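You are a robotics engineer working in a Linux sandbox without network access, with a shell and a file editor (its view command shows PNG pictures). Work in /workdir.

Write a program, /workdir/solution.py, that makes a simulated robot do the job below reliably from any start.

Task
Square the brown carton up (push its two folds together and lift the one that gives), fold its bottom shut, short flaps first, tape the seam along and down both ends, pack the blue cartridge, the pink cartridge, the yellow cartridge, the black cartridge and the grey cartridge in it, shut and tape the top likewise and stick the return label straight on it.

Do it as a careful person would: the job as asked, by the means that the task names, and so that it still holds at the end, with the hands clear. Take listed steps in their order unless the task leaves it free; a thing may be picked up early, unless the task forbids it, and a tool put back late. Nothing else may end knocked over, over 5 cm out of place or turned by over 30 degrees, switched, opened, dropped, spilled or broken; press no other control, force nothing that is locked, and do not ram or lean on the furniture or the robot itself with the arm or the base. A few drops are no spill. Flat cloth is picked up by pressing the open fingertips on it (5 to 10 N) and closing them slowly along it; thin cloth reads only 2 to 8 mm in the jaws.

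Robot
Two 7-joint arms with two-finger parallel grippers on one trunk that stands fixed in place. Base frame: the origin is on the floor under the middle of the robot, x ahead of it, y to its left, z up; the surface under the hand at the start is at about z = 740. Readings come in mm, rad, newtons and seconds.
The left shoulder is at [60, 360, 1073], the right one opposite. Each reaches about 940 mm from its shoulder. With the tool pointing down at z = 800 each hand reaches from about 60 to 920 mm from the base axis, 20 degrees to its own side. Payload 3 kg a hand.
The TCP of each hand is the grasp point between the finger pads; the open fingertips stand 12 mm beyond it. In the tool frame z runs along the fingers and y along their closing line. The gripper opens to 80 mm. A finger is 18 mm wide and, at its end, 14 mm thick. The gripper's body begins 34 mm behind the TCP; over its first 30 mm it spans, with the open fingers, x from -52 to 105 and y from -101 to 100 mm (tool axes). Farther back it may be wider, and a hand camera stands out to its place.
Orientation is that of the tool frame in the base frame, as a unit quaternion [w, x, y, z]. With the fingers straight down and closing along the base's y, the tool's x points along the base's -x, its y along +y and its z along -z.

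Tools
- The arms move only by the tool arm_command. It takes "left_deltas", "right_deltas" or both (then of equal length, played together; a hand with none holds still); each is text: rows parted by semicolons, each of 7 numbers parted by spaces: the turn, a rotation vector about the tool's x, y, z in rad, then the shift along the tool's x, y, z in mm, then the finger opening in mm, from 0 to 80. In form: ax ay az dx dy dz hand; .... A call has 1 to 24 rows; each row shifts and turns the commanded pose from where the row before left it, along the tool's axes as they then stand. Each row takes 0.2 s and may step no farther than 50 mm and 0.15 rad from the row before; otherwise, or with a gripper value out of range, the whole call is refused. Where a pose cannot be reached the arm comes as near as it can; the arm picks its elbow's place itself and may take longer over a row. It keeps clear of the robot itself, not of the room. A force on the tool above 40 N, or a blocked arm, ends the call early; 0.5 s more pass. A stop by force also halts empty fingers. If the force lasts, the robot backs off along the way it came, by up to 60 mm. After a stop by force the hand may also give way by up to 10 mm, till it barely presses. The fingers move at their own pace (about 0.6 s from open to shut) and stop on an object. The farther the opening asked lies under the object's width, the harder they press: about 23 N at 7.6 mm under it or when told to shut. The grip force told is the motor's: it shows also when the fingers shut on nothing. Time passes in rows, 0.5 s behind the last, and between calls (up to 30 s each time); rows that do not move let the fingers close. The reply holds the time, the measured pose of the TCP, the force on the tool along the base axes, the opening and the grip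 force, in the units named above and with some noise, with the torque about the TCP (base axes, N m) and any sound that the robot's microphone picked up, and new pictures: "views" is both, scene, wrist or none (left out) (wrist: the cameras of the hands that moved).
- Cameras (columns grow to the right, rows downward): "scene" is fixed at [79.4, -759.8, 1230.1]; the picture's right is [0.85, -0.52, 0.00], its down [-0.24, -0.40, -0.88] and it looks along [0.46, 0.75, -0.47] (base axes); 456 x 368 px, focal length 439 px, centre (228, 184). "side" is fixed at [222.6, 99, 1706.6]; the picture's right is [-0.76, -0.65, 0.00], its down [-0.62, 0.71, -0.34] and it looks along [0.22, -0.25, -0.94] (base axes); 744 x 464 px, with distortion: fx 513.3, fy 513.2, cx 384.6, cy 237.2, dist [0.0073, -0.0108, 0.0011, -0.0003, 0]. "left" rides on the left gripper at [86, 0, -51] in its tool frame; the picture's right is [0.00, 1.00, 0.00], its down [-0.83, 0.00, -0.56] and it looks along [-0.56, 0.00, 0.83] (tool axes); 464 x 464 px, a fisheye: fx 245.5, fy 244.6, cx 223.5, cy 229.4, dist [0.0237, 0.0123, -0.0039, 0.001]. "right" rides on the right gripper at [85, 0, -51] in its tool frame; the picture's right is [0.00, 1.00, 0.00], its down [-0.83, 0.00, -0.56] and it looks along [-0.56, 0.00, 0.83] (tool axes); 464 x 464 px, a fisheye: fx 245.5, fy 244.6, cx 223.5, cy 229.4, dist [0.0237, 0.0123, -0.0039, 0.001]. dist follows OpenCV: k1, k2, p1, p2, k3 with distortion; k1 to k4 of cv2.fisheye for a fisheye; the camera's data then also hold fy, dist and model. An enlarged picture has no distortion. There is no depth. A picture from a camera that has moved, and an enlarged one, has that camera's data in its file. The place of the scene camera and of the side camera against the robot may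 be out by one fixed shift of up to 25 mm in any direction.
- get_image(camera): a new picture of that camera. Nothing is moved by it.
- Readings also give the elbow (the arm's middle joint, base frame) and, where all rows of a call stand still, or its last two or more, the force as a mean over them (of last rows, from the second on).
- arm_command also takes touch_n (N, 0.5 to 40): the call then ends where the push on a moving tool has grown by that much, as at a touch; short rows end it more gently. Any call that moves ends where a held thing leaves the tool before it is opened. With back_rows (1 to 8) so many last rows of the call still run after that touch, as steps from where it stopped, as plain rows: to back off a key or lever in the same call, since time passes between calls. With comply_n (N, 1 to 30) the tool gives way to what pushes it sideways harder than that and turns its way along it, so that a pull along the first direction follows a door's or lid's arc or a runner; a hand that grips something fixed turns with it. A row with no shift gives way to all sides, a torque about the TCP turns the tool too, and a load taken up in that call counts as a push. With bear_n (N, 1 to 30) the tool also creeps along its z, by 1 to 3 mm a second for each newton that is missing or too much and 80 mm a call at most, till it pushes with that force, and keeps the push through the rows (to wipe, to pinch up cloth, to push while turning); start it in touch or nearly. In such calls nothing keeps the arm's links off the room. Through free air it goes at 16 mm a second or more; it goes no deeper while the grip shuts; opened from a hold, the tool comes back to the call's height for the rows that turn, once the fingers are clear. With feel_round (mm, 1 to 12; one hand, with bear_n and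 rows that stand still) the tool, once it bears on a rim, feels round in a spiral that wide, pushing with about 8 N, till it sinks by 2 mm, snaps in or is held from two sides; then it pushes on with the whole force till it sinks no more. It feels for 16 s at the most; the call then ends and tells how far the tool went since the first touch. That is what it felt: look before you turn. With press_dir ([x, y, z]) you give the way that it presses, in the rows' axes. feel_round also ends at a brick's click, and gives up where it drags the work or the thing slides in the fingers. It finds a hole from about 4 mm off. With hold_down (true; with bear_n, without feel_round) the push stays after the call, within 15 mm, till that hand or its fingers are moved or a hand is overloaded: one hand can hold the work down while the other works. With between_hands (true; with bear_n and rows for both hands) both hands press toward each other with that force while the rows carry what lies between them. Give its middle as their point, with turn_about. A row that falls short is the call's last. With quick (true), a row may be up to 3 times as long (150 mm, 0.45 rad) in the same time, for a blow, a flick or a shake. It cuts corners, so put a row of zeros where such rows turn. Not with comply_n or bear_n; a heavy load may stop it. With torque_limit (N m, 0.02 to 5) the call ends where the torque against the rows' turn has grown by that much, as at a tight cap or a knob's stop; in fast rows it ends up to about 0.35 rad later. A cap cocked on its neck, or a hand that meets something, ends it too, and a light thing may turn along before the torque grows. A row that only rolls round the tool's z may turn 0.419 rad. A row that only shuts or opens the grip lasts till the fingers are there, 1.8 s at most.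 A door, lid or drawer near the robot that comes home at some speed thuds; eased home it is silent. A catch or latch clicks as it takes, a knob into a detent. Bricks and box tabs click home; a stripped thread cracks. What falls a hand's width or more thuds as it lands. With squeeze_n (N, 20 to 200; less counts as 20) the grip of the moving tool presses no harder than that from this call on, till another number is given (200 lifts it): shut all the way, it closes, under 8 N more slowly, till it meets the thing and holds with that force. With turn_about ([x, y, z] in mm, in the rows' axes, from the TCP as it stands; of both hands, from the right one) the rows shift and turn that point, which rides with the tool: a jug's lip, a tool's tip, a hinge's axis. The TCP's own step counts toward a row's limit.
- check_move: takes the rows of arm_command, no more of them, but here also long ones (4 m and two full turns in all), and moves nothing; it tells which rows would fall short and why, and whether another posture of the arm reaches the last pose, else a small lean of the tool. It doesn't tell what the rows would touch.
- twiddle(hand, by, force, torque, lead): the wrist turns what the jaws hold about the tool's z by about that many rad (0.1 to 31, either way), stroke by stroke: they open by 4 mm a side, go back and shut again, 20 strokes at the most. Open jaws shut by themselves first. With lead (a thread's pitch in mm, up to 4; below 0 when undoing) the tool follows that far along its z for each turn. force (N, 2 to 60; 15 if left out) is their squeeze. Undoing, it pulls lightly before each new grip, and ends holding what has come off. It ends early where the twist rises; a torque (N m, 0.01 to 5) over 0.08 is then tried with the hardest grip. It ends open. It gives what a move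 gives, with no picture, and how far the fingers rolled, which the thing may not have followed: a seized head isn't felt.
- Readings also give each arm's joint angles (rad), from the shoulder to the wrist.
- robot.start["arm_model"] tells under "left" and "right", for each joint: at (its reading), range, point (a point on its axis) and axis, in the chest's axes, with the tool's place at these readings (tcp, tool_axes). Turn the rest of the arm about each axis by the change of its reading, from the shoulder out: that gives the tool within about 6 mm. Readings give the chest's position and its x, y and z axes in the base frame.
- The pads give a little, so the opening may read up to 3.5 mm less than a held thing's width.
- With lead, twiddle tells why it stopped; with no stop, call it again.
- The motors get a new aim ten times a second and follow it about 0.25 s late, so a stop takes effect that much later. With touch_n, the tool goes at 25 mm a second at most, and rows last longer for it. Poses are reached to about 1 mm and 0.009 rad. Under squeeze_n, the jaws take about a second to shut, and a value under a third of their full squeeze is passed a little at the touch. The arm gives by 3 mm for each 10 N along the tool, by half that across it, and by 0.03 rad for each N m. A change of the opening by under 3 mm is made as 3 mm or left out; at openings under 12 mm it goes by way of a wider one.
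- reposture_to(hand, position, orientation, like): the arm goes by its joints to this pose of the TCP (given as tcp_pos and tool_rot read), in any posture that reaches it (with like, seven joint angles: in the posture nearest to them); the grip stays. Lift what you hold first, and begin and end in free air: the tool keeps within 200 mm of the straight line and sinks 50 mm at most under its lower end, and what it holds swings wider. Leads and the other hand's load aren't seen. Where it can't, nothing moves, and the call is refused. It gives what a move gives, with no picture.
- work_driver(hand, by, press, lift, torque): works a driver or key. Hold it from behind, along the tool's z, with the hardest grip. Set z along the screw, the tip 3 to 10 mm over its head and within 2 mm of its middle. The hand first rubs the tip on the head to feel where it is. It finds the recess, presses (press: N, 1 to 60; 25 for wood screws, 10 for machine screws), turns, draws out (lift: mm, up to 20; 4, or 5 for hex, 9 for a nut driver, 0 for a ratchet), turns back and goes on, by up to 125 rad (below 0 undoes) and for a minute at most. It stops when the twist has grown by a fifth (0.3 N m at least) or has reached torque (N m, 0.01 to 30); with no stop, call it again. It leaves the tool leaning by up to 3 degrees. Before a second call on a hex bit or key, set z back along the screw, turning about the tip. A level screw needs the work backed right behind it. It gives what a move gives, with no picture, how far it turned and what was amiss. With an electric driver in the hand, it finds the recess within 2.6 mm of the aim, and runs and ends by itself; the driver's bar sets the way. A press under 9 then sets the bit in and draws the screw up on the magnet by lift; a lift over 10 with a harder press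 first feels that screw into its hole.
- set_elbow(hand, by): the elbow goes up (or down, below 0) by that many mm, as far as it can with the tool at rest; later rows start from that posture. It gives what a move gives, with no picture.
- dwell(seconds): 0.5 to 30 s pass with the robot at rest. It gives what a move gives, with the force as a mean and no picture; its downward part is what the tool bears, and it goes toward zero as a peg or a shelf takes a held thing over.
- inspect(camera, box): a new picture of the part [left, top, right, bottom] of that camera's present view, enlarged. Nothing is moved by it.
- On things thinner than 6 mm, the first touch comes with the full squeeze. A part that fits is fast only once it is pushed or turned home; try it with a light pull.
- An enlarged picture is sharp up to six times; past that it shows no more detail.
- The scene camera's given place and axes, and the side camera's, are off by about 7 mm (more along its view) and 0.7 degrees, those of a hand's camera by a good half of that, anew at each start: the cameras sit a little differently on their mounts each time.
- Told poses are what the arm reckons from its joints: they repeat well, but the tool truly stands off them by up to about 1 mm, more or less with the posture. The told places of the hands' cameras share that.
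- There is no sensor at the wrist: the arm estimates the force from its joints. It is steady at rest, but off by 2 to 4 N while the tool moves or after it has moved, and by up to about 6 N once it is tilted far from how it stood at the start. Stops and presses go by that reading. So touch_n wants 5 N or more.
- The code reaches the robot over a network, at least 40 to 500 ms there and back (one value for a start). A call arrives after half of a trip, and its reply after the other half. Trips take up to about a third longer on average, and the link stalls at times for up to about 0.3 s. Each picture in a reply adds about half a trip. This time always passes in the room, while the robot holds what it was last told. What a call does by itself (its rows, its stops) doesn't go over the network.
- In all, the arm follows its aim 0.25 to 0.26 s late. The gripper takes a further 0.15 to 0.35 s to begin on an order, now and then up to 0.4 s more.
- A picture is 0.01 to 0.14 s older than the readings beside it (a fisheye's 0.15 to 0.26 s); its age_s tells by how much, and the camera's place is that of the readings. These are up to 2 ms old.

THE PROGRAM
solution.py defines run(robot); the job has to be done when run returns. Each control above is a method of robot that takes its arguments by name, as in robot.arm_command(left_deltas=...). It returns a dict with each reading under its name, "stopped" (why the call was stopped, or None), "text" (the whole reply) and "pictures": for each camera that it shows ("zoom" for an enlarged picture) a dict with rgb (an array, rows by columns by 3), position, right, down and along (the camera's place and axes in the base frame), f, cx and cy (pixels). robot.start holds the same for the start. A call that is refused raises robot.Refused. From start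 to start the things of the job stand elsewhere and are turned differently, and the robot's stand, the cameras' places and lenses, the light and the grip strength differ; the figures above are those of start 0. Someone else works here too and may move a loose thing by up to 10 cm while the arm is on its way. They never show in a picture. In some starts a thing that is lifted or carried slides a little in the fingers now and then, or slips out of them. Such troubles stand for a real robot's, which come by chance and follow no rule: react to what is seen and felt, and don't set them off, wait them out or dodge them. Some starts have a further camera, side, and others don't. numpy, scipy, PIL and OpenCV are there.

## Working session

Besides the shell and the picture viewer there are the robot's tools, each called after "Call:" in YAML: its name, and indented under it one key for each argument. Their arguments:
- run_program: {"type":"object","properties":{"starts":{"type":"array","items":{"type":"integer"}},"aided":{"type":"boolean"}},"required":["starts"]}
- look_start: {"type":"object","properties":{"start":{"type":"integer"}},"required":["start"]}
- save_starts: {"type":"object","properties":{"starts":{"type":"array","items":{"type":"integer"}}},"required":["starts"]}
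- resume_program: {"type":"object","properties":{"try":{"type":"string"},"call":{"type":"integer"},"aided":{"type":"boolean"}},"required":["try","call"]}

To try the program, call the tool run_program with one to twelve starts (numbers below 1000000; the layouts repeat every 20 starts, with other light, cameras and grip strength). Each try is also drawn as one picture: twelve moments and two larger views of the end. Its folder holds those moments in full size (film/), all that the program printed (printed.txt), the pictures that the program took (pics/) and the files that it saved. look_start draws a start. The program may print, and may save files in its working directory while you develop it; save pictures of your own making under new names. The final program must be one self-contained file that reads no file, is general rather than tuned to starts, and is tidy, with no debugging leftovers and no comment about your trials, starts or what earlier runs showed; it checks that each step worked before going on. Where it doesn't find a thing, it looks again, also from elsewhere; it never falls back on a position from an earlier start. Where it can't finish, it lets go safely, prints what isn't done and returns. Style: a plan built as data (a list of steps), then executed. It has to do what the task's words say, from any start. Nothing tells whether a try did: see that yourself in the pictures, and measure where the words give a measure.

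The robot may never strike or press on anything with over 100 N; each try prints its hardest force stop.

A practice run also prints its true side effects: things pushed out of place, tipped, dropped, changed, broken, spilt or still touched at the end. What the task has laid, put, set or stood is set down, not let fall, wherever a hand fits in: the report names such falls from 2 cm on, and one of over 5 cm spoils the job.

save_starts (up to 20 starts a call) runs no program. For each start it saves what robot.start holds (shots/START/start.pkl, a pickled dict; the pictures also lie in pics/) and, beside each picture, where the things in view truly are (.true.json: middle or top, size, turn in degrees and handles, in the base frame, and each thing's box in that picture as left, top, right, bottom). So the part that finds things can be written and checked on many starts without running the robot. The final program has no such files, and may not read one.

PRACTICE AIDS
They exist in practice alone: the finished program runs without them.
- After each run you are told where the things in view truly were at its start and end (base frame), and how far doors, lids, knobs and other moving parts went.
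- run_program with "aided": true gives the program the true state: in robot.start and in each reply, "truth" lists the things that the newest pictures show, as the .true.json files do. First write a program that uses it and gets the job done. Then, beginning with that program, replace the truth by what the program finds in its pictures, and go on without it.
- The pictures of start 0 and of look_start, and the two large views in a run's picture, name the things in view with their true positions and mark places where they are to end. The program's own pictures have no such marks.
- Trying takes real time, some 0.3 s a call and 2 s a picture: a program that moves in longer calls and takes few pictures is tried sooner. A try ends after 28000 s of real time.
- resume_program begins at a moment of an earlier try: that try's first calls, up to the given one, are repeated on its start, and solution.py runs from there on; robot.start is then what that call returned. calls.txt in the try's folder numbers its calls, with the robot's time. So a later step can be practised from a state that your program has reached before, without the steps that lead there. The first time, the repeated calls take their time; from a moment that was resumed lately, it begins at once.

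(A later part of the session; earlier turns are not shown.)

```bash
cd /workdir && sed -n 345,605p src/e_job.py; cat src/f_run.py
```

```text
        def run(*stations, step, swing=0.14):
            arms.move(right=poses(stations), step=step, swing=swing, hold=2)
            require(17 < arms.width('right') < 27, 'the gun has turned in the fingers')

        def bear_on_seam(hanging):
            for height in range(19, 0, -3):
                run((-104, height, 5), step=3)
                push = arms.force('right')[2] - hanging
                if push > 7:
                    self.grasp = self.grasp.moved(-X * (height - 10 + (push - 11) / 3))
                    return
            raise Trouble('the roller does not meet the seam')

        def along_and_down():
            run((-104, 10, 5), (106, 10, 5), step=8)
            run((106, 22, 5), (END + 6, 22, 65), (END + 6, -6, 65), step=10)
            run((END - 4, -12, 65), step=3)
            run((END - 4, -38, 65), step=3)
            run((END + 4, -50, 65), (END + 4, -50, 35), step=4, swing=0.08)
            run((END + 40, -50, 35), (END + 40, 90, 10), (60, 130, 0), step=15)

        up = -20, 0, 9          # banked toward the robot, the wrist keeps clear of what stands behind the carton
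        give = np.interp(arms.reading['right_finger_force'], [20, 32], [9, 0])      # of the gun in a weak grip
        holding = [holding_down(box, rim, angle) for angle in sweep(start, 90, 8)]
        arms.approach(left=[holding[0].moved(Z * 15), *holding])
        arms.move(left=holding + [holding[-1].moved(Z * -9)], step=4, hold=2)
        arms.bring(rim + 330, right=poses([(0, 130, 0), (-END - 15, 60, *up), (-END, -35, *up), (-104, 10, 5),
                                           (106, 22, 5), (END + 6, 22, 65), (END - 4, -38, 65)]))
        require(self.gun_sits_well(), 'the gun has slipped')
        shutting = [(-104, 12 + FLAP * cos(angle), 5, WIDTH / 2 + 4 - FLAP * sin(angle))
                    for angle in sweep(start, 82, 8)]
        run((-104, shutting[0][1] + 20, *shutting[0][2:]), step=20)
        hanging = arms.force('right')[2]
        run(*shutting, step=5)
        bear_on_seam(hanging)
        along_and_down()
        require(self.gun_sits_well(), 'the gun has slipped')
        run((-END - 15, 90, *up), (-END - 12, -35, *up), step=20)
        run((-END + 8 + give, give / 2 - 35, *up), step=3)
        run((-END + 8 + give, give / 2 - 13, *up), step=3)
        run((-END - 6, -4, *up), (-END - 6, 35, *up), (-104, 35, 5), (-104, 25, 5), step=5)
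        bear_on_seam(arms.force('right')[2])
        along_and_down()

    def lay_gun_down(self):
        """Lay the gun in its place, or farther out if something is in the way."""
        arms, high = self.arms, self.carton.rim + 330
        arms.rise('right', height=high)
        arms.shift(Z * 50, 'left', step=10, slack=50)
        if arms.width('right') < 10:
            return
        arms.bring(high, right=self.gun_way(self.gun_home)[::-1])
        arms.park('left')
        self.gun_sits_well()
        for aside in (0, 42):
            place = self.gun_home._replace(y=self.gun_home.y - aside)
            way = self.gun_way(place)
            arms.move(right=way[1 if aside else -1:0:-1], step=14, swing=0.06, slack=100)
            if not arms.move(right=way[0], step=25, touch=8):
                break
        self.release_gun()
        self.gun = place

    def return_gun(self):
        if self.put_back:
            self.lay_gun_down()
        self.put_back = None
        self.find_gun()

    def check_tape(self):
        self.slide_to(self.spot)
        arms, carton = self.arms, self.carton
        require(min(carton.near, carton.far) > 62, 'the tape does not hold the flaps')
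        views = self.eyes.look(**{hand: looking(carton.place.shifted(yaw=90 + 90 * side), 300, carton.rim - TABLE + 190)
                                  for hand, side in SIDE.items()})
        self.seen = arms.reading
        bare = [name for name, contrast in tape_contrasts(views, carton.place, carton.rim).items() if contrast < 0.25]
        require(not bare, 'there is no tape on ' + ', '.join(bare))

    def flip(self):
        arms, box, goal = self.arms, self.look().place, self.spot
        if self.carton.rim == RIM_UPRIGHT:
            return
        low, high, down = RIM_INVERTED + CARD - 62, TABLE + 195, TABLE + 62
        options = []
        for roll in (180, -180):
            way = [rolling(box, np.interp(pitch, [0, 45], [high, low + 25]), -3, pitch, 0) for pitch in (45, 30, 15, 0)]
            way += [rolling(box.toward(goal, share), high, -3, 0, roll * share) for share in np.linspace(0, 1, 13)[1:]]
            way += [rolling(goal, np.interp(pitch, [-25, 0], [down + 25, high]), -3, pitch, roll)
                    for pitch in (-12, -25)]
            options.append((arms.strain(**by_hand(way[::2])), roll, way))
        _, roll, way = min(options, key=lambda option: option[0])
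        start = rolling(box, low, -3, 45, 0)

        def turn_back():
            done = np.argmax([np.trace(pair['left'].R.T @ arms.aim['left'].R) for pair in way])
            arms.move(**by_hand([*way[done::-1], start]), step=10, slack=30)
            self.part_hands()

        arms.approach(**by_hand([rolling(box, low, 18, 45, 0), *way]))
        self.put_back = turn_back
        arms.move(**start, step=5, hold=2)
        arms.move(**by_hand(way), step=20, swing=0.12, hold=2, slack=15)
        require((arms.force('right') - arms.force('left')) @ goal.u > 4, 'the carton is no longer between the hands')
        self.put_back, self.carton = self.part_hands, Carton(goal, RIM_UPRIGHT, 90, 0, 0, 0, 0)
        arms.move(**rolling(goal, down, -3, -25, roll), step=4, hold=2)
        self.put_back = None
        arms.move(**by_hand([rolling(goal, down + rise, gap, -25, roll) for rise, gap in ((0, 5), (25, 25))]), step=6)
        arms.rise(*HANDS)
        self.look()

    def spread(self):
        self.slide_to(self.spot)
        arms, carton = self.arms, self.carton
        box, rim, start = carton.place, carton.rim, max(carton.near, carton.far)
        self.hopes = [carton.with_flaps(long=-82)]
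        way = [inside_long_flaps(box, rim, angle) for angle in sweep(start, -140, 8)]
        arms.approach(**by_hand([inside_long_flaps(box, rim, start, gap=18), *way]))
        arms.move(**by_hand(way), step=8)
        arms.wait(6)
        arms.move(**by_hand([inside_long_flaps(box, rim, angle) for angle in sweep(-132, -60, 8)]), step=12)
        carton = self.look()
        require(max(carton.near, carton.far) < -55, 'a long flap stands up again')

    def best_pinch(self, colour):
        """The best pinch on a cartridge, and how clear it is of the things around."""
        around = [*self.around(colour), standing(self.tray, 2000, 2000, 0, TABLE),
                  standing(self.carton.place, LENGTH + 2 * CARD, WIDTH + 2 * CARD, TABLE, RIM_UPRIGHT + FLAP)]
        options = []
        for pinch, drawback in cartridge_pinches(self.loose[colour]):
            clearance = min(thing.distances(hand_outline(pinch)).min() for thing in around)
            drawback += 5 * sum(np.linalg.norm(miss.point(-50 * Z) - pinch.point(-50 * Z)) < 12 for miss in self.misses)
            options.append((drawback - 2 * min(clearance, 4), clearance, pinch))
        require(options, 'the %s cartridge offers no hold' % colour)
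        options = sorted(options, key=lambda option: option[0])[:20]
        return min(options, key=lambda option: option[0] + self.arms.strain(**{self.packer: option[2:]}))[1:]

    def take_cartridge(self, colour, pinch):
        """Pinch a cartridge and lift it. Returns how it sits in the hand."""
        arms, hand, cartridge = self.arms, self.packer, self.loose[colour]
        self.misses.append(pinch)
        arms.approach(**{hand: [pinch.moved(Z * 45), pinch]})
        if arms.move(**{hand: pinch}, step=5, touch=8):
            require(arms.pose(hand).p[2] < pinch.p[2] + 5, 'the fingers met something on their way down')
            arms.shift(Z * 1.5, hand)
        held = Block((cartridge.p - arms.pose(hand).p) @ pinch.R, pinch.R.T @ cartridge.R, CARTRIDGE)
        require(abs(arms.grip(hand, 0) - np.ptp(held.corners()[:, 1])) < 4, 'the cartridge is not between the fingers')
        self.misses = []

        def put_back():
            if arms.grip(hand, 0) < 10:
                self.loose[colour] = cartridge._replace(p=arms.pose(hand).point(held.p))
            else:
                arms.approach(**{hand: [pinch.moved(Z * 30).opened(0)]})
                arms.move(**{hand: pinch.opened(0)}, step=4, touch=6)

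        self.put_back = put_back
        arms.shift(Z * 50, hand, step=12)
        return held

    def stow(self, held):
        """Lower the held cartridge between the others, push those toward the long walls with it and let it go."""
        arms, hand, box = self.arms, self.packer, self.carton.place
        _, width, _ = np.ptp(held.corners(), axis=0)
        limit = 44.5 - width / 2                        # the fingers keep clear of the walls
        entry = np.clip((self.gap[1] - self.gap[-1]) / 2, -limit, limit)
        pushes = held.corners()[:, 2].max() > 48        # low enough not to tip the others over
        arms.approach(**{hand: [in_carton(box, hand, held, entry, 50), in_carton(box, hand, held, entry)]})
        for w in np.clip(entry + np.array([0, 5, -5, 10, -10]), -limit, limit):
            arms.move(**{hand: in_carton(box, hand, held, w, 45)}, step=10)
            if not arms.move(**{hand: in_carton(box, hand, held, w, 3)}, step=5, touch=7):
                break
        for side in (-1, 1) if self.rows[-1] else (-1,):
            room = WIDTH / 2 - 2 - self.rows[side] if pushes else self.gap[side] - 3
            w = side * min(limit, room - width / 2)
            arms.move(**{hand: in_carton(box, hand, held, w, 3)}, step=6)
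            self.gap[side] = side * w + width / 2
        arms.move(**{hand: in_carton(box, hand, held, w)}, step=3, hold=1)
        require(arms.width(hand) > width - 4, 'the cartridge has slipped')
        self.put_back = None
        self.rows[side] += width
        self.gap[side] -= width
        arms.grip(hand, width + 9)
        arms.move(**{hand: in_carton(box, hand, held, w / 2, 60, width + 9)}, step=15)

    def note_packed(self):
        """Look into the carton, and strike off the cartridges that have turned up in it."""
        box = self.look().place
        for colour in list(self.loose):
            shown = contents(self.eyes.views.values(), box, colour)
            if shown > self.shown.get(colour, np.inf) + 3.5:
                del self.loose[colour]

    def pack(self, colour):
        """Pack a cartridge; if another one hems it in, that one goes first."""
        self.note_packed()
        while colour in self.loose:
            self.arms.park(*set(HANDS) - {self.packer})
            self.find_cartridge(colour)
            pinches = {name: self.best_pinch(name) for name, other in self.loose.items()
                       if other and np.linalg.norm(other.p - self.loose[colour].p) < 75}
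            taken = colour if pinches[colour][0] > -1 else max(pinches, key=lambda name: pinches[name][0])
            self.shown = {taken: contents(self.eyes.views.values(), self.carton.place, taken)}
            self.stow(self.take_cartridge(taken, pinches[taken][1]))
            self.note_packed()
            require(taken not in self.loose, 'the %s cartridge is not to be seen in the carton' % taken)

    def label_spot(self):
        """On the nearer long flap, along the seam."""
        return self.carton.place.shifted(w=-44)

    def take_label(self, spot):
        """Peel the label off its feeder. Returns the side that the hand's camera is on."""
        arms = self.arms
        feeder, self.feeder = self.feeder or self.eyes.feeder(), None
        label = self.eyes.find('label', 'left', feeder.shifted(-OVERHANG), lambda place: [looking(place, 125, 275)],
                               match_label)
        side = min((-1, 1), key=lambda side: arms.carrying_strain(
            'left', [taking_label(label, side)[0].raised(TABLE + 260), *taking_label(label, side)],
            laying_label(spot, side)))
        way = taking_label(label, side)

        def peel():
            arms.move(left=way[4], hold=5)
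            arms.move(left=way[5:], step=5, hold=2)

        def go_on():
            """The label sticks to the fingers, so the carton is the only place to leave it."""
            peel()
            self.stick_label(spot, side)

        arms.approach(TABLE + 260, left=way)
        arms.move(left=way[1], step=8, hold=1)
        arms.move(left=way[2:4], hold=3)
        self.put_back = go_on
        peel()
        self.put_back = lambda: self.stick_label(spot, side)
        return side

    def stick_label(self, spot, side):
        """Lay the held label on the carton, hold its end down with the right hand and let it go."""
        arms, way = self.arms, laying_label(spot, side)
        arms.approach(TABLE + 260, left=way)
        self.put_back = None
        arms.move(left=way[1:], step=5, hold=2, slack=12)
        arms.approach(TABLE + 260, right=[dabbing(spot, 30, 20), dabbing(spot, -48, 0)])
        arms.move(right=[dabbing(spot, 30, lift) for lift in DAB[:-1]], step=4, hold=1)
        arms.move(left=laying(spot, side, 42, 14, 8), step=2, hold=5, slack=12)
        arms.move(left=[laying(spot, side, 60, 14, 8), laying(spot, side, 80, 40, 8)], step=3, hold=2, slack=12)
        arms.move(left=laying(spot, side, 160, 200, 8), slack=50)
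        arms.shift(Z * 12, 'right')
        arms.move(right=[dabbing(spot, u, lift) for u in (10, -10, -30, -48) for lift in DAB], step=25)

    def lay_label(self):
        self.look()
        spot = self.label_spot()
        if not match_label(self.eyes.views.values(), spot, RIM_UPRIGHT + CARD):
            self.arms.park('right')
            self.stick_label(spot, self.take_label(spot))



def carry_out(job, plan, index=0):
    """Go through the plan; after trouble let go and take it up again. Returns the steps that are not done."""
    failures, skipped = Counter(), []
    troubles = Trouble, job.arms.robot.Refused, ValueError      # the last: a picture that nothing can be fitted to
    while index < len(plan):
        step = plan[index]
        try:
            step.action(job, *step.arguments)
            index += 1
        except troubles as trouble:
            print('Could not %s: %s' % (step.name, trouble))
            failures[index] += 1
            for _ in range(3):
                try:
                    job.let_go()
                    break
                except troubles as trouble:
                    print('While letting go: %s' % trouble)
            if failures[index] < ATTEMPTS:
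                index -= step.back
            elif step.needed:
                break
            else:
                skipped.append(step)
                index += 1
    return skipped + plan[index:]


def run(robot):
    left = carry_out(Job(robot), PLAN)
    print('Not done: ' + '; '.join(step.name for step in left) if left else 'The carton is packed, taped and labelled.')
```

```bash
cd /workdir && cat src/b_arms.py
```

```text
# ------------------------------------------------------------------ arms

class Kinematics:
    """Chooses postures of one arm that stay away from its joint limits."""

    def __init__(self, model, chest):
        self.rest = np.array(model['at'])
        self.points = np.array(model['point']) + chest
        self.axes = np.array([unit(axis) for axis in model['axis']])
        self.tcp = np.array(model['tcp']) + chest
        self.tool = np.array(model['tool_axes']).T
        self.low, self.high = np.array(model['range']).T
        self.skew = np.array([np.cross(np.eye(3), axis) for axis in self.axes])

    def forward(self, q):
        """Tool position and orientation, joint points and joint axes for a stack of postures."""
        angle = (q - self.rest)[..., None, None]
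        turns = np.eye(3) + np.sin(angle) * self.skew + (1 - np.cos(angle)) * (self.skew @ self.skew)
        R, shift, points, directions = np.tile(np.eye(3), (len(q), 1, 1)), np.zeros((len(q), 3)), [], []
        for i, point in enumerate(self.points):
            points.append(R @ point + shift)
            directions.append(R @ self.axes[i])
            R = R @ turns[:, i]
            shift = points[-1] - R @ point
        return R @ self.tcp + shift, R @ self.tool, np.stack(points, 1), np.stack(directions, 1)

    def strain(self, q):
        """How awkward the postures are, and the gradient of that."""
        near = np.maximum(0, 0.6 - (q - self.low)) - np.maximum(0, 0.6 - (self.high - q))
        gradient = -6 * near
        gradient[:, 2] += 0.4 * q[:, 2]
        return 3 * (near ** 2).sum(1) + 0.2 * q[:, 2] ** 2, gradient

    def solve(self, pose, q, rounds):
        for k in range(rounds):
            p, R, points, directions = self.forward(q)
            error = np.c_[(pose.p - p) / 300, rotation_vector(pose.R @ R.transpose(0, 2, 1))]
            Jt = np.concatenate([np.cross(directions, p[:, None] - points) / 300, directions], 2)
            J = Jt.transpose(0, 2, 1)
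            inverse = Jt @ np.linalg.inv(J @ Jt + 1e-3 * np.eye(6))
            step = inverse @ error[..., None]
            if k < rounds - 4:
                step -= 0.25 * (np.eye(7) - inverse @ J) @ self.strain(q)[1][..., None]
            step = step[..., 0]
            step *= np.minimum(1, 0.4 / (np.abs(step).max(1, keepdims=True) + 1e-9))
            q = np.clip(q + step, self.low + 0.02, self.high - 0.02)
        return q, self.strain(q)[0] + 100 * np.linalg.norm(error, axis=1)

    def posture(self, poses):
        """The best posture in which to begin a path, and the worst strain along the path."""
        wrist = poses[0].point(-200 * Z) - self.points[0]
        swing = np.arctan2(wrist[1], wrist[0]) * self.axes[0, 2]
        seeds = [[swing, 0.3, 0, 2, bend, 1.2, roll] for bend in (-1.3, 0, 1.3) for roll in (-2.6, -0.8, 1.0)]
        first, worst = self.solve(poses[0], np.array(seeds), 40)
        q = first
        for pose in poses[1:]:
            q, strain = self.solve(pose, q, 16)
            worst = np.maximum(worst, strain)
        return first[worst.argmin()], worst.min()


class Arms:
    """Moves the hands through poses and keeps track of what they were told."""

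    def __init__(self, robot):
        self.robot = robot
        self.reading = robot.start
        chest = np.array(robot.start['chest position'], float)
        self.kinematics = {hand: Kinematics(robot.start['arm_model'][hand], chest) for hand in HANDS}
        self.aim = {hand: self.pose(hand) for hand in HANDS}

    def pose(self, hand):
        quaternion = np.roll(self.reading[hand + '_tool_rot'], -1)
        return Pose(np.array(self.reading[hand + '_tcp_pos'], float),
                    Rotation.from_quat(quaternion).as_matrix(), self.width(hand))

    def width(self, hand):
        return float(np.clip(self.reading[hand + '_grip_width'], 0, 80))

    def force(self, hand):
        return np.array(self.reading[hand + '_wrist_force'], float)

    def shoulder(self, hand):
        return self.kinematics[hand].points[0]

    def strain(self, **paths):
        return max(self.kinematics[hand].posture(path)[1] for hand, path in paths.items())

    def carrying_strain(self, hand, taking, putting):
        """The strain along two paths, plus how far the wrist has to unwind on its way from one to the other."""
        (first, strain), (second, more) = (self.kinematics[hand].posture(path) for path in (taking, putting))
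        return strain + more + abs((second - first)[[4, 6]].sum())

    def rows(self, paths, step, swing):
        """Cut the paths into rows of equal count for all hands."""
        rows = {hand: [] for hand in paths}
        now = {hand: self.aim[hand] for hand in paths}
        for goals in zip(*paths.values()):
            goals = dict(zip(paths, goals))
            turns = {hand: rotation_vector(now[hand].R.T @ goals[hand].R) for hand in paths}
            count = int(np.ceil(max(max(np.linalg.norm(goals[hand].p - now[hand].p) / step,
                                        np.linalg.norm(turns[hand]) / swing, 1) for hand in paths)))
            for hand, goal in goals.items():
                R, part = now[hand].R, turns[hand] / count
                for _ in range(count):
                    rows[hand].append([*part, *R.T @ (goal.p - now[hand].p) / count, goal.grip])
                    R = R @ Rotation.from_rotvec(part).as_matrix()
            now = goals
        return rows

    def move(self, step=40, swing=0.14, hold=0, touch=None, squeeze=None, slack=6, **paths):
        """Move one hand or both through poses. With touch, tell whether they met something."""
        paths = {hand: [path] if isinstance(path, Pose) else list(path) for hand, path in paths.items()}
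        rows = self.rows(paths, step, swing)
        for hand, path in paths.items():
            rows[hand] += [[0] * 6 + [path[-1].grip]] * hold
        options = {name: force for name, force in (('touch_n', touch), ('squeeze_n', squeeze)) if force}
        for i in range(0, len(rows[hand]), 24):
            text = {hand + '_deltas': ';'.join(' '.join('%.5f' % v for v in row) for row in rows[hand][i:i + 24])
                    for hand in paths}
            self.reading = self.robot.arm_command(views='none', **text, **options)
            if self.reading['stopped']:
                for hand in HANDS:
                    grip = rows[hand][i][-1] if hand in paths else self.aim[hand].grip
                    self.aim[hand] = self.pose(hand).opened(grip)
                require(touch and 'as much as was asked' in self.reading['stopped'], self.reading['stopped'])
                return True
        for hand, path in paths.items():
            self.aim[hand] = path[-1]
        short = [hand for hand in paths if self.shortfall(hand) > slack]
        require(not short, 'the %s hand fell short of its pose' % ' and the '.join(short))
        return False

    def shortfall(self, hand):
        """How far a hand is from its aim, beyond what it gives under load. Its aim follows if it is far."""
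        pose, aim = self.pose(hand), self.aim[hand]
        give = np.linalg.norm(self.force(hand))
        miss = max(np.linalg.norm(pose.p - aim.p) - 0.5 * give,
                   75 * np.linalg.norm(rotation_vector(pose.R.T @ aim.R)) - 0.25 * give)
        if miss > 6:
            self.aim[hand] = pose.opened(aim.grip)
        return miss

    def shift(self, shift, *hands, **options):
        return self.move(**{hand: self.aim[hand].moved(shift) for hand in hands}, **options)

    def wait(self, seconds):
        self.reading = self.robot.dwell(seconds=seconds)

    def grip(self, hand, opening, squeeze=None):
        self.move(**{hand: self.aim[hand].opened(opening)}, hold=4, squeeze=squeeze)
        return self.width(hand)

    def within_reach(self, hand, pose):
        """The pose, drawn toward the shoulder as far as it has to be for the arm to reach it with ease."""
        for _ in range(40):
            arm = pose.point(-WRIST[0] * Z) - self.shoulder(hand)
            along = arm @ pose.R[:, 2]
            if np.hypot(along, np.sqrt(arm @ arm - along ** 2) - WRIST[1]) < REACH:
                break
            pose = pose.moved(-5 * unit(arm * [1, 1, 0]))
        return pose

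    def climb(self, hand, pose, height):
        """The way up from a pose to a height."""
        return [self.within_reach(hand, pose.raised(z)) for z in np.linspace(pose.p[2], height, 5)[1:]]

    def rise(self, *hands, height=SAFE):
        low = {hand: self.climb(hand, self.aim[hand], height) for hand in hands if self.aim[hand].p[2] < height - 1}
        if low:
            self.move(**low, step=48, slack=80)

    def swing_to(self, hand, pose, posture):
        """Go by the joints to a pose, in a posture like the given one. Tell whether there is a way."""
        quaternion = np.roll(Rotation.from_matrix(pose.R).as_quat(), 1)
        grip = self.aim[hand].grip
        try:
            self.reading = self.robot.reposture_to(hand=hand, position=pose.p.tolist(),
                                                   orientation=quaternion.tolist(), like=posture.tolist())
        except self.robot.Refused:
            return False
        if self.reading['stopped']:
            self.aim[hand] = self.pose(hand).opened(grip)
            raise Trouble(self.reading['stopped'])
        self.aim[hand] = pose.opened(grip)
        return self.shortfall(hand) <= 6

    def swing_level(self, hand, pose, posture, cuts=2):
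        """Swing to a pose; where the hand would stray or sink on the way, make two swings of it."""
        kinematics, start = self.kinematics[hand], self.aim[hand].p
        halfway = (posture + self.reading[hand + '_joint angles'])[None] / 2
        p, R = (part[0] for part in kinematics.forward(halfway)[:2])
        middle = (start + pose.p) / 2
        if not cuts or np.linalg.norm(p - middle) < 160 and p[2] > min(start[2], pose.p[2]) - 35:
            return self.swing_to(hand, pose, posture)
        stop = self.within_reach(hand, Pose(p + (middle - p) / 3, R, 0).raised(middle[2]))
        self.swing_level(hand, stop, kinematics.solve(stop, halfway, 4)[0][0], cuts - 1)
        return self.swing_level(hand, pose, posture, cuts - 1)

    def travel(self, hand, pose, then):
        """Swing to a pose in a posture that suits the poses that follow."""
        posture, _ = self.kinematics[hand].posture([pose, *then[::max(1, len(then) // 8)], then[-1]])
        return self.swing_level(hand, pose, posture)

    def bring(self, height=SAFE, **paths):
        """Bring the hands through free air to the beginnings of their paths, but no lower than height."""
        self.rise(*paths, height=height)
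        goals = {hand: self.within_reach(hand, path[0].raised(height)) for hand, path in paths.items()}
        waiting = list(paths)
        for aside, up in np.repeat([(0, 0), (80, 0), (160, 0), (0, 70)], len(paths), axis=0):
            waiting = [hand for hand in waiting
                       if not self.travel(hand, goals[hand].moved(up * Z - SIDE[hand] * aside * Y), paths[hand])]
        if any(np.linalg.norm(self.aim[hand].p - goal.p) > 1 for hand, goal in goals.items()):
            self.move(**goals, slack=20 if waiting else 60)

    def approach(self, height=SAFE, **paths):
        """Bring the hands over the beginnings of their paths and down onto them."""
        self.bring(height, **paths)
        self.move(**{hand: self.climb(hand, path[0], height)[-2::-1] + path[:1] for hand, path in paths.items()},
                  step=30, hold=1)

    def park(self, *hands):
        homes = {hand: Pose(PARKED[hand], axes(-Z, -X), self.aim[hand].grip) for hand in hands}
        self.bring(**{hand: [home] for hand, home in homes.items() if np.linalg.norm(self.aim[hand].p - home.p) > 1})
```

```bash
cd /workdir && for s in 84 89 99; do echo $s; tail -62 runs/118_start$s/calls.txt | awk '{if(p)printf "%s:%s:%.1f  ", $1, substr($4,1,3), $2-p; p=$2}'; echo; done; grep -n "def taking_label" -B2 -A50 src/d_poses.py; cat src/z_dev.py; cat build.py
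```

```text
84
527:arm:1.4  528:arm:2.2  529:rep:3.4  530:rep:2.7  531:arm:1.1  532:get:0.1  533:get:0.1  534:rep:2.9  535:rep:1.5  536:arm:1.1  537:get:0.1  538:get:0.1  539:arm:2.1  540:rep:2.3  541:arm:1.4  542:rep:2.9  543:arm:1.2  544:get:0.0  545:arm:1.9  546:rep:2.2  547:arm:2.3  548:arm:1.6  549:arm:1.6  550:arm:1.7  551:arm:4.8  552:arm:1.4  553:rep:5.6  554:arm:1.0  555:arm:1.6  556:arm:5.3  557:arm:1.0  558:rep:2.1  559:arm:1.6  560:arm:2.6  561:arm:1.9  562:arm:4.6  563:arm:1.6  564:arm:0.7  565:arm:5.4  566:arm:1.4  567:arm:1.3  568:rep:5.2  569:arm:2.2  570:rep:3.0  571:arm:1.5  572:get:0.0  573:arm:1.8  574:rep:3.4  575:arm:2.3  576:arm:1.6  577:arm:5.4  578:arm:2.7  579:arm:1.6  580:arm:5.4  581:arm:2.8  582:arm:2.1  583:rep:3.2  584:arm:1.5  585:get:0.1  586:arm:1.7  587:rep:2.6  
89
540:rep:2.1  541:arm:1.3  542:get:0.4  543:get:0.6  544:arm:2.6  545:rep:2.9  546:arm:1.7  547:rep:3.8  548:arm:1.6  549:get:0.4  550:arm:2.3  551:rep:2.5  552:arm:2.7  553:arm:2.0  554:arm:1.9  555:arm:1.9  556:arm:2.1  557:arm:5.3  558:arm:1.7  559:rep:6.7  560:arm:1.3  561:arm:1.9  562:arm:5.7  563:arm:1.3  564:rep:2.4  565:arm:1.9  566:arm:3.0  567:arm:2.3  568:arm:4.9  569:arm:1.9  570:arm:1.1  571:arm:5.7  572:arm:1.7  573:arm:2.3  574:arm:2.5  575:rep:5.4  576:rep:2.4  577:rep:3.0  578:rep:2.1  579:arm:1.9  580:get:0.4  581:get:0.5  582:rep:4.2  583:rep:3.4  584:arm:1.3  585:get:0.5  586:arm:2.2  587:rep:3.7  588:arm:2.7  589:arm:1.9  590:arm:5.8  591:arm:3.1  592:arm:1.8  593:arm:5.7  594:arm:3.2  595:arm:2.5  596:rep:3.5  597:arm:1.3  598:get:0.4  599:arm:2.2  600:rep:2.6  
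99
547:rep:1.9  548:arm:1.1  549:get:0.1  550:get:0.1  551:arm:2.2  552:rep:2.4  553:arm:1.4  554:rep:3.0  555:arm:1.2  556:get:0.1  557:arm:2.0  558:rep:4.2  559:arm:2.6  560:arm:1.6  561:arm:1.6  562:arm:1.7  563:arm:5.0  564:arm:1.7  565:arm:3.5  566:rep:2.8  567:rep:2.9  568:arm:1.6  569:arm:5.3  570:arm:1.0  571:rep:2.1  572:arm:2.0  573:arm:2.6  574:arm:2.0  575:arm:4.6  576:arm:1.6  577:arm:0.8  578:arm:5.4  579:arm:1.4  580:arm:2.0  581:arm:2.2  582:rep:2.3  583:rep:2.9  584:rep:2.2  585:rep:2.0  586:arm:2.3  587:get:0.1  588:get:0.1  589:rep:3.8  590:rep:3.1  591:arm:1.0  592:get:0.1  593:arm:1.7  594:rep:3.4  595:arm:2.4  596:arm:1.6  597:arm:5.4  598:arm:2.8  599:arm:1.6  600:arm:5.4  601:arm:2.8  602:arm:2.1  603:rep:3.3  604:arm:1.5  605:get:0.1  606:arm:1.7  607:rep:2.7  
207-
208-
209:def taking_label(label, side):
210-    """The way on which the lower finger gets under the label's end, bends it up, and the hand peels it off."""
211-    stations = (19, 22, 40), (0, 0, 40), (-2, 3, 25), (-3, 8, 14), (-3, 18, 0), (-10, 42, 0), (-30, 107, 0)
212-    return [label_pinch(label, side, *station) for station in stations]
213-
214-
215-def laying(spot, side, back, lift, grip=0):
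216-    """The left fingertips with the label's end, behind and above the spot that its middle is to lie on."""
217-    return pose_with(TIP * Z, spot.at(-back, 0, RIM_UPRIGHT + CARD + lift), leaning(-spot.u, 45, side * spot.w), grip)
218-
219-
220-def laying_label(spot, side):
221-    """The way on which the label's free end meets the carton, and the rest is swung down about it."""
222-    arc = [laying(spot, side, np.sqrt(92 ** 2 - lift ** 2) - 50, lift) for lift in (72, 62, 50, 40, 30, 20, 12)]
223-    return [laying(spot, side, 20, 95), *arc]
224-
225-
226-DAB = 5, 2.5, 0.5, -1.5, -3.5, -3.5, 5      # heights of the fingertips in one gentle press
227-
228-
229-def dabbing(spot, u, lift, grip=30):
230-    """The right fingertips on the label."""
231-    return tips_on(spot.at(u, 0, RIM_UPRIGHT + CARD + lift), leaning(spot.u, 25, spot.u), grip, Z)
232-
233-


# ---- dev harness
import pickle, base64, traceback, zlib
np.set_printoptions(precision=1, suppress=True, linewidth=200)
LOG = []
class Counting:
    def __init__(s, robot, n): s._r, s.n = robot, n; s.start = dict(robot.start); s.Refused = robot.Refused; s.th = {}; s.peak = {}; s.t = 0
    def __getattr__(s, name):
        f = getattr(s._r, name)
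        def g(**k):
            s.n += 1
            try: r = f(**k)
            except s.Refused as e:
                s.n -= 1; print('   refused', s.n, name, k.get('hand'), np.round(k.get('position', 0)), str(e)[:40]); raise
            for p in r.get('pictures', {}).values(): p['n'] = s.n
            s.th.update({t['name'].replace('brown carton ', ''): dict(t, n=s.n) for t in r.get('truth', [])})
            s.t = r.get('time_s', s.t)
            if name in ('arm_command', 'reposture_to'):
                hs = [h for h in HANDS if h + '_deltas' in k or k.get('hand') == h]
                big = max(np.linalg.norm(r[h + '_wrist_force']) for h in hs)
                if DEV.get('v', 0) > 2:
                    t = {t['name'].replace('brown carton ', ''): t for t in s._r.get_image(camera='scene')['truth']}; s.n += 1
                    print('      T', t.get('brown carton', {}).get('centre'), t.get('brown carton', {}).get('tilt'), [(n[:2], v['now']) for n, v in t.items() if 'wall' in n][:1])
                if DEV.get('v', 0) > 1 or DEV.get('v') and big > 4 or r['stopped'] and 'as much as' not in r['stopped']:
                    print('  ', s.n, *['%s %s F%s g%.1f%s' % (h[0], np.round(r[h + '_tcp_pos']).astype(int), np.round(r[h + '_wrist_force']).astype(int), r[h + '_grip_width'], '/%.0f' % r[h + '_finger_force'] if r[h + '_finger_force'] > 3 else '') for h in hs], 'RP' if name == 'reposture_to' else '', (r['stopped'] or '')[:110])
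            return r
        return g
    def fresh(s, k=2): return {n: t for n, t in s.th.items() if t['n'] > s.n - k}
def plain(o):
    if isinstance(o, tuple) and hasattr(o, '_fields'): return ('__nt', type(o).__name__, [plain(x) for x in o])
    if isinstance(o, dict): return {k: plain(v) for k, v in o.items()}
    if isinstance(o, (list, tuple)): return type(o)(plain(x) for x in o)
    return o
def rich(o):
    if isinstance(o, tuple) and len(o) == 3 and isinstance(o[0], str) and o[0] == '__nt': return globals()[o[1]](*[rich(x) for x in o[2]])
    if isinstance(o, dict): return {k: rich(v) for k, v in o.items()}
    if isinstance(o, (list, tuple)): return type(o)(rich(x) for x in o)
    return o
def snapshot(job, robot):
    keep = lambda o: {k: v for k, v in vars(o).items() if k not in ('arms', 'eyes', 'robot', 'views', 'seen', 'put_back')}
    return zlib.compress(pickle.dumps(plain((robot.n, keep(job), keep(job.eyes), job.arms.aim, {k: v for k, v in job.arms.reading.items() if k not in ('pictures', 'text', 'truth', 'arm_model')}, robot.start['arm_model'], job.seen is job.arms.reading))))
def carton_error(c, t):
    if 'brown carton' not in t: return ''
    f = t['brown carton']; P = Place(*f['centre'][:2], c.place.yaw + wrap(f['yaw'] - c.place.yaw, 180))
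    now = lambda n: '%.0f' % t[n]['now'] if n in t and 'now' in t[n] else '?'
    if c.rim:
        if 'back wall' not in t: return 'no back wall'
        P = Place(*(np.array(f['centre']) + t['back wall']['centre'])[:2] / 2, P.yaw); k = 'bottom' if c.rim > 880 else 'top'
        flaps = ' '.join(now('%s %s flap' % (n, k)) for n in ('front', 'back', 'left', 'right'))
    else: flaps = ''
    d = c.place.at() - P.at()
    return 'err %.1f %.1f %.1f | wall %s %s' % (d @ P.u, d @ P.w, c.place.yaw - P.yaw, now('left wall'), flaps)
def spy(robot, job):
    G = globals()
    def wrapped(name, report):
        f = G[name]
        def g(*a):
            r = f(*a); t = robot.fresh(); views = [x for x in a if isinstance(x, View)] or [v for x in a if hasattr(x, '__iter__') and not isinstance(x, (str, tuple)) for v in (x.values() if isinstance(x, dict) else x) if isinstance(v, View)]
            LOG.append(plain((name, [(v.picture['n'], v.opening) for v in views], [x for x in a if isinstance(x, (str, float, Place, list)) and not (isinstance(x, list) and x and isinstance(x[0], View))], r, t)))
            m = report(r, t, *a)
            if m: print('   ', robot.n, m)
            return r
        G[name] = g
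    def off(p, t, name, f):
        if not p: return 'NOT FOUND' + (' (%s)' % t[name]['centre'] if name in t else '')
        if name not in t: return '(%.0f %.0f %.0f)' % p
        T = f(Place(*t[name]['centre'][:2], t[name]['yaw'])); d = p.at() - T.at()
        return '(%.0f %.0f %.0f) err %.1f %.1f %.1f' % (*p, d @ T.u, d @ T.w, wrap(p.yaw - T.yaw, 180))
    wrapped('match_carton', lambda r, t, *a: 'carton %.2f (%.0f %.0f %.0f) s%.0f ' % (r[0], *r[1].place, r[1].shear) + ('L%.0f %.0f S%.0f %.0f ' % (r[1].near, r[1].far, r[1].left, r[1].right) if r[1].rim else '') + carton_error(r[1], t))
    wrapped('match_gun', lambda r, t, v, s: 'gun ' + off(r, t, 'green tape gun', lambda p: p.shifted(-84.7, -17)))
    def fallen(r, t, v, s):
        T = robot.fresh(6).get('green tape gun'); tr = T and '%s y%d t%d' % (np.int32(T['centre']), T['yaw'], T.get('tilt', 0))
        return 'FALLEN %s true %s' % (r and np.int32(np.round(r)), tr) + (' err %s %.0f' % (np.int32(np.round(r.frame.point([84.7, 17, 29]) - T['centre'])), wrap(r.yaw - T['yaw'])) if r and T else '')
    wrapped('match_fallen_gun', fallen)
    def cart(r, t, v, c, spot, reach, *a):
        T = t.get(c + ' cartridge')
        if not r: return c + ' NOT FOUND %s' % (T and T['centre'])
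        if reach != 90 and T and np.linalg.norm(r.p - T['centre']) < 6: return None
        return '%s %s tilt %.0f err %s' % (c, r.p.round(), np.degrees(np.arccos(min(1, abs(r.R[2, 2])))), T and r.p - T['centre'])
    wrapped('match_cartridge', cart)
    wrapped('match_label', lambda r, t, *a: 'label ' + off(r, t, 'return label', lambda p: p.shifted(yaw=90)))
    def inside(r, t, v, b, c):
        if c not in job.shown: return None
        d = {k: np.array(t[k + ' cartridge']['centre']) - b.at() for k in COLOURS if k + ' cartridge' in t}
        return 'contents %s %.0f ' % (c, r - job.shown[c]) + ' '.join('%s(%.0f %.0f%s)' % (k[:3], x @ b.u, x @ b.w, ' z%.0f' % x[2] if abs(x[2] - 767) > 2 else '') for k, x in d.items() if np.hypot(*x[:2]) < 120)
    wrapped('contents', inside)
    wrapped('tape_contrasts', lambda r, t, *a: 'tape ' + ' '.join('%.0f' % (v * 10) for v in r.values()))
    def droop(r, t, v, P):
        g = t.get('green tape gun')
        if not g or 'handles' not in g: return 'droop %.1f' % r
        c, h = ((np.array(x) - P.p) @ P.R for x in (g['centre'], g['handles'][0]))
        return 'droop %.1f true %.1f c %s grasp %.1f' % (r, np.degrees((c[2] - h[2]) / 93), c, job.grasp.p[0])
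    wrapped('gun_droop', droop)
def run(robot):
    robot = Counting(robot, 0); first = DEV.get('first', 0)
    if DEV.get('state'):
        robot.n, js, es, aim, reading, model, seen = rich(pickle.loads(zlib.decompress(base64.b64decode(DEV['state']))))
        robot.start.update(reading); robot.start['arm_model'] = model; robot.start.setdefault('chest position', [0, 0, 1073.])
    job = Job(robot); spy(robot, job)
    if DEV.get('state'):
        vars(job).update(js); vars(job.eyes).update(es); job.arms.aim = aim; job.seen = job.arms.reading if seen else None
    class Stop(BaseException): pass
    def logged(i, step):
        def action(job, *a):
            import os
            k = 0
            while os.path.exists('state_%d%s.bin' % (i, 'abcdefghijklmnopqrstuvwxyz'[k - 1] if k else '')): k += 1
            open('state_%d%s.bin' % (i, 'abcdefghijklmnopqrstuvwxyz'[k - 1] if k else ''), 'wb').write(snapshot(job, robot))
            pickle.dump((LOG, job.eyes.mounts, job.eyes.whites), open('log.pkl', 'wb'))
            if i > DEV.get('last', 99): raise Stop
            DEV['step'] = step.action.__name__
            print('#%d %s @%d t%d' % (i, step.action.__name__, robot.n, robot.t))
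            try: step.action(job, *a)
            except (Trouble, robot.Refused) as e:
                print('FAILED', robot.n, [(f.name, f.lineno) for f in traceback.extract_tb(e.__traceback__)][1:3]); DEV['fails'] = DEV.get('fails', []) + [(i, str(e)[:50])]
                if len(DEV['fails']) > DEV.get('f', 4): print(e); raise Stop
                raise
        return step._replace(action=action)
    try: left = carry_out(job, [logged(i, s) for i, s in enumerate(PLAN)], first); print('LEFT', len(left))
    except Stop: pass
    except Exception: print(traceback.format_exc()[-900:])
    pickle.dump((LOG, job.eyes.mounts, job.eyes.whites), open('log.pkl', 'wb'))
    if 'extra' in globals(): extra(job, robot)
    if DEV.get('quiet', 1): print(' ' * 2000 + '\nEND t%d' % robot.t, DEV.get('fails', ''))

def look_at(robot, cam, p, zoom=5):
    c = robot.start.get('pictures', {}).get(cam) or DEV.setdefault(cam + 'pic', None) or robot.get_image(camera=cam)['pictures'][cam]
    DEV[cam + 'pic'] = c
    d = np.array(p) - c['position']; z = d @ c['along']; u = c['cx'] + c['f'] * (d @ c['right']) / z; v = c['cy'] + c['f'] * (d @ c['down']) / z
    H, W = c['rgb'].shape[:2]; w, h = W / zoom / 2, H / zoom / 2
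    u, v = np.clip(u, w + 1, W - w - 1), np.clip(v, h + 1, H - h - 1)
    return robot.inspect(camera=cam, box=[int(u - w), int(v - h), int(u + w), int(v + h)])
#!/usr/bin/env python3
"""build.py [from=RUN:STEP] [last=N] [v=1] [f=maxfails] [quiet=0] [x=extra.py] | final"""
import sys,glob,base64,pickle,zlib
a=dict((x.split('=')+['1'])[:2] for x in sys.argv[1:])
rd=lambda n:open('/workdir/src/'+n+'.py').read()
s=''.join(rd(n).rstrip('\n')+'\n\n\n' for n in['a_base','b_arms','c_eyes','d_poses','e_job'])+rd('f_run').lstrip('\n')
if 'final' not in a:
    dev={k:int(a[k]) for k in('last','v','f','quiet') if k in a}
    if 'from' in a:
        r,st=a['from'].split(':'); d=sorted(glob.glob('/workdir/runs/'+r+'*'))[0]; b=open(f'{d}/state_{st}.bin','rb').read()
        dev.update(first=int(st.rstrip('abcdefgh')),state=base64.b64encode(b).decode()); print('resume',d.split('/')[-1],pickle.loads(zlib.decompress(b))[0])
    s+='\nDEV=%r\n'%dev+rd('z_dev')+(open(a['x']).read() if 'x' in a else '')
if 'chunk' in a: s=s.replace('len(rows[hand]), 24)','len(rows[hand]), %s)'%a['chunk']).replace('[i:i + 24]','[i:i + %s]'%a['chunk'])
open('/workdir/solution.py','w').write(s); compile(s,'s','exec')
```

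```bash
cd /workdir && sed -n 140,212p src/d_poses.py; sed -n 1,70p src/a_base.py; cat xdrop2.py
```

```text
    arc = [on_butt(back, 305 * cos(angle) - 255, 30 * cos(angle) + 292 * sin(angle), 15 + angle * 0.4)
           for angle in sweep(78, 2, 8)]
    return [on_butt(back, -190, 310, -10), on_butt(back, -190, 310, 46), *arc]


def fetching(gun, home):
    """The pinch on a fallen gun, opened to the width it holds, and ways that lay it on its plate, the best first."""
    goals = home, home.shifted(60), home.shifted(-60), home.shifted(170, 0, 180)
    if gun.rest == ON_PLATE:
        return gun._replace(roll=0).holding(GUN_GRASP).opened(22), [[gun_lying(home, GUN_GRASP, z) for z in (100, 25)]]
    if gun.rest == OVERTURNED:
        pinch = on_butt(gun.place, -42, max(17, gun.height - 42 * sin(gun.slope)), -6 - gun.slope)
        return pinch.opened(22), [tipping_gun(goal) for goal in goals]
    height, slope, roll = gun.rest              # on edge: it is set down leaning, so that it tips over
    grasp = Pose(np.array([114, 27 + 35 * sin(roll), 28]), axes(-Y * roll, -X), 54)
    if gun.rest == ON_HEAD:
        grasp = Pose(np.array([20, 0, HANDLE_HEIGHT]), axes(heading(70), -X), 34)
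    return (gun.holding(grasp).opened(grasp.grip),
            [[Gun(*goal.shifted(w=-35 * sin(roll)), height + z, slope, roll / 2).holding(grasp) for z in (100, 30)]
             for goal in goals])


def carrying(start, end, turns):
    """The way between two poses, on which the hand makes so many whole turns more than it has to."""
    swing = rotation_vector(end.R @ start.R.T)
    return [Pose(start.p + (end.p - start.p) * share,
                 turn(Z, 360 * turns * share) @ Rotation.from_rotvec(swing * share).as_matrix() @ start.R, 0)
            for share in np.linspace(0, 1, 7)]


def gun_working(box, rim, grasp, along, height, lean, aside=0, bank=0):
    """The right hand with the gun's roller over the seam, its handle leaning ahead."""
    R = turn(box.u, bank) @ turn(box.w, lean) @ axes(box.w, -Z)
    return Pose(box.at(along, aside, rim + CARD + height) + R @ (grasp.p - ROLLER), R @ grasp.R, 0)


def hand_outline(pose):
    """Points on the outside of a hand: fingertips, fingers, body, drive, camera and wrist."""
    finger = pose.grip / 2 + np.array([0, 0.5, 1]) * FINGER
    parts = (((-9, 0, 9), finger, (TIP, 0)), ((-9, 9), finger[2:] + 10, (-22,)), ((-20, 20), range(1, 102, 20), (-34,)),
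             ((-52,), (16,), (-44, -78)), ((90, 105), (13,), (-47, -66)), ((-45, 45), (0, 30), (-100, -150, -200)))
    points = np.array([point for part in parts for point in itertools.product(*part)])
    return pose.p + np.r_[points, points * [1, -1, 1]] @ pose.R.T


def cartridge_pinches(cartridge):
    """Pinches on the corners of a cartridge, each with its drawbacks. With a slant, its other end hangs low."""
    slants = {27: 0, 36: 1, 45: 2, 54: 3, 18: 4, 9: 6, 0: 7}
    for (closing, other), s, t, slant in itertools.product(((1, 2), (2, 1)), (-1, 1), (-1, 1), slants):
        along, down = cartridge.R[:, 0] * s, cartridge.R[:, other] * t
        R = axes(down * cos(slant) + along * sin(slant), along * cos(slant) - down * sin(slant))
        p = cartridge.p - (along * CARTRIDGE[0] + down * CARTRIDGE[other]) / 2 + R @ (15 * sin(45 - slant) + 1, 0, 6)
        if -R[2, 2] > cos(50) and (cartridge.p - p) @ R[:, 2] > 10:
            for room in (18, 13, 8):
                yield Pose(p, R, CARTRIDGE[closing] + room), slants[slant] + 4 * closing - room / 5 - along[1] / 2


def in_carton(box, hand, held, w, lift=0, grip=0):
    """A hand as deep in the open carton as it fits with the cartridge that is given in its frame."""
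    height = max(TABLE + 75, FLOOR + 1 + held.corners()[:, 2].max())
    u = np.clip(9 - held.p[0], -45, -7)
    return Pose(box.at(SIDE[hand] * u, w, height + lift), axes(-Z, SIDE[hand] * box.u), grip)


def label_pinch(label, side, back, lift, grip):
    """The left fingers at the end of the label that stands out of its feeder, with the camera on one side."""
    return Pose(label.at(-46 - back, 0, TABLE + 78 + lift), leaning(-label.u, 30, side * label.w), grip)


def taking_label(label, side):
    """The way on which the lower finger gets under the label's end, bends it up, and the hand peels it off."""
    stations = (19, 22, 40), (0, 0, 40), (-2, 3, 25), (-3, 8, 14), (-3, 18, 0), (-10, 42, 0), (-30, 107, 0)
    return [label_pinch(label, side, *station) for station in stations]
"""Square up a flat carton, tape its bottom, pack five cartridges, tape its top and label it.

Lengths are in mm, angles in degrees and forces in N, all in the robot's base frame.
"""
import itertools
from collections import Counter, namedtuple

import cv2
import numpy as np
from scipy.optimize import least_squares
from scipy.spatial.transform import Rotation

# ------------------------------------------------------------------ sizes

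TABLE = 740.0
SAFE = TABLE + 330                  # a hand at this height clears everything on the table
LENGTH, WIDTH, DEPTH = 220.0, 150.0, 102.0      # the carton between its creases
CARD, FLAP = 3.5, 75.0              # thickness of the card, length of a flap
RIM_INVERTED = TABLE + FLAP + DEPTH     # creases of the upper long flaps, bottom up
RIM_UPRIGHT = TABLE + CARD + DEPTH - 2      # the same, standing on its shut bottom
FLOOR = TABLE + 2 * CARD            # inside the upright carton
SHORT_DROP = 4.0                    # the short flaps are creased this much lower
CARTRIDGE = np.array([84.0, 24.0, 40.0])
STICKER = np.array([6.5, 0.0, 0.0]), np.array([61.0, 24.0, 31.0])      # middle and size, on both sides of it
CHIP = np.array([-31.0, 0.0, 0.0]), np.array([12.0, 12.0, 40.0])        # the same, on its top
HANDLE = 20.0                       # width of the top of the tape gun's handle
HANDLE_HEIGHT = 29.0                # of its middle, while the gun lies on its side plate
LABEL = np.array([100.0, 64.0])
LABEL_HEIGHT = TABLE + 75           # of the label in its feeder
OVERHANG = 33.0                     # its middle lies this far before the feeder's
TIP = 12.0                          # the fingertips stand this far beyond the TCP
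FINGER = 14.0                       # thickness of a fingertip
WRIST = 210.0, 88.0                 # the wrist's middle lies this far behind the TCP and off the tool's axis
REACH = 700.0                       # from the shoulder to the wrist's middle
CAMERA = np.array([86.0, 0.0, -51.0])       # in the tool frame
CAMERA_TILT = 34.0                  # its view leans this far from the fingers toward the tool's -x
COLOURS = ('blue', 'pink', 'yellow', 'black', 'grey')
ATTEMPTS = 4                        # at any one step
HANDS = ('left', 'right')
SIDE = {'left': -1, 'right': 1}
PARKED = {'left': np.array([480, 400, SAFE + 20]), 'right': np.array([400, -650, SAFE + 20])}
X, Y, Z = np.eye(3)


class Trouble(Exception):
    """A step did not work."""


def require(condition, complaint):
    if not condition:
        raise Trouble(complaint)


# ------------------------------------------------------------------ geometry

def sin(angle):
    return np.sin(np.radians(angle))


def cos(angle):
    return np.cos(np.radians(angle))


def wrap(angle, period=360):
    return (angle + period / 2) % period - period / 2


def unit(vector):
    return np.asarray(vector, float) / np.linalg.norm(vector)
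```

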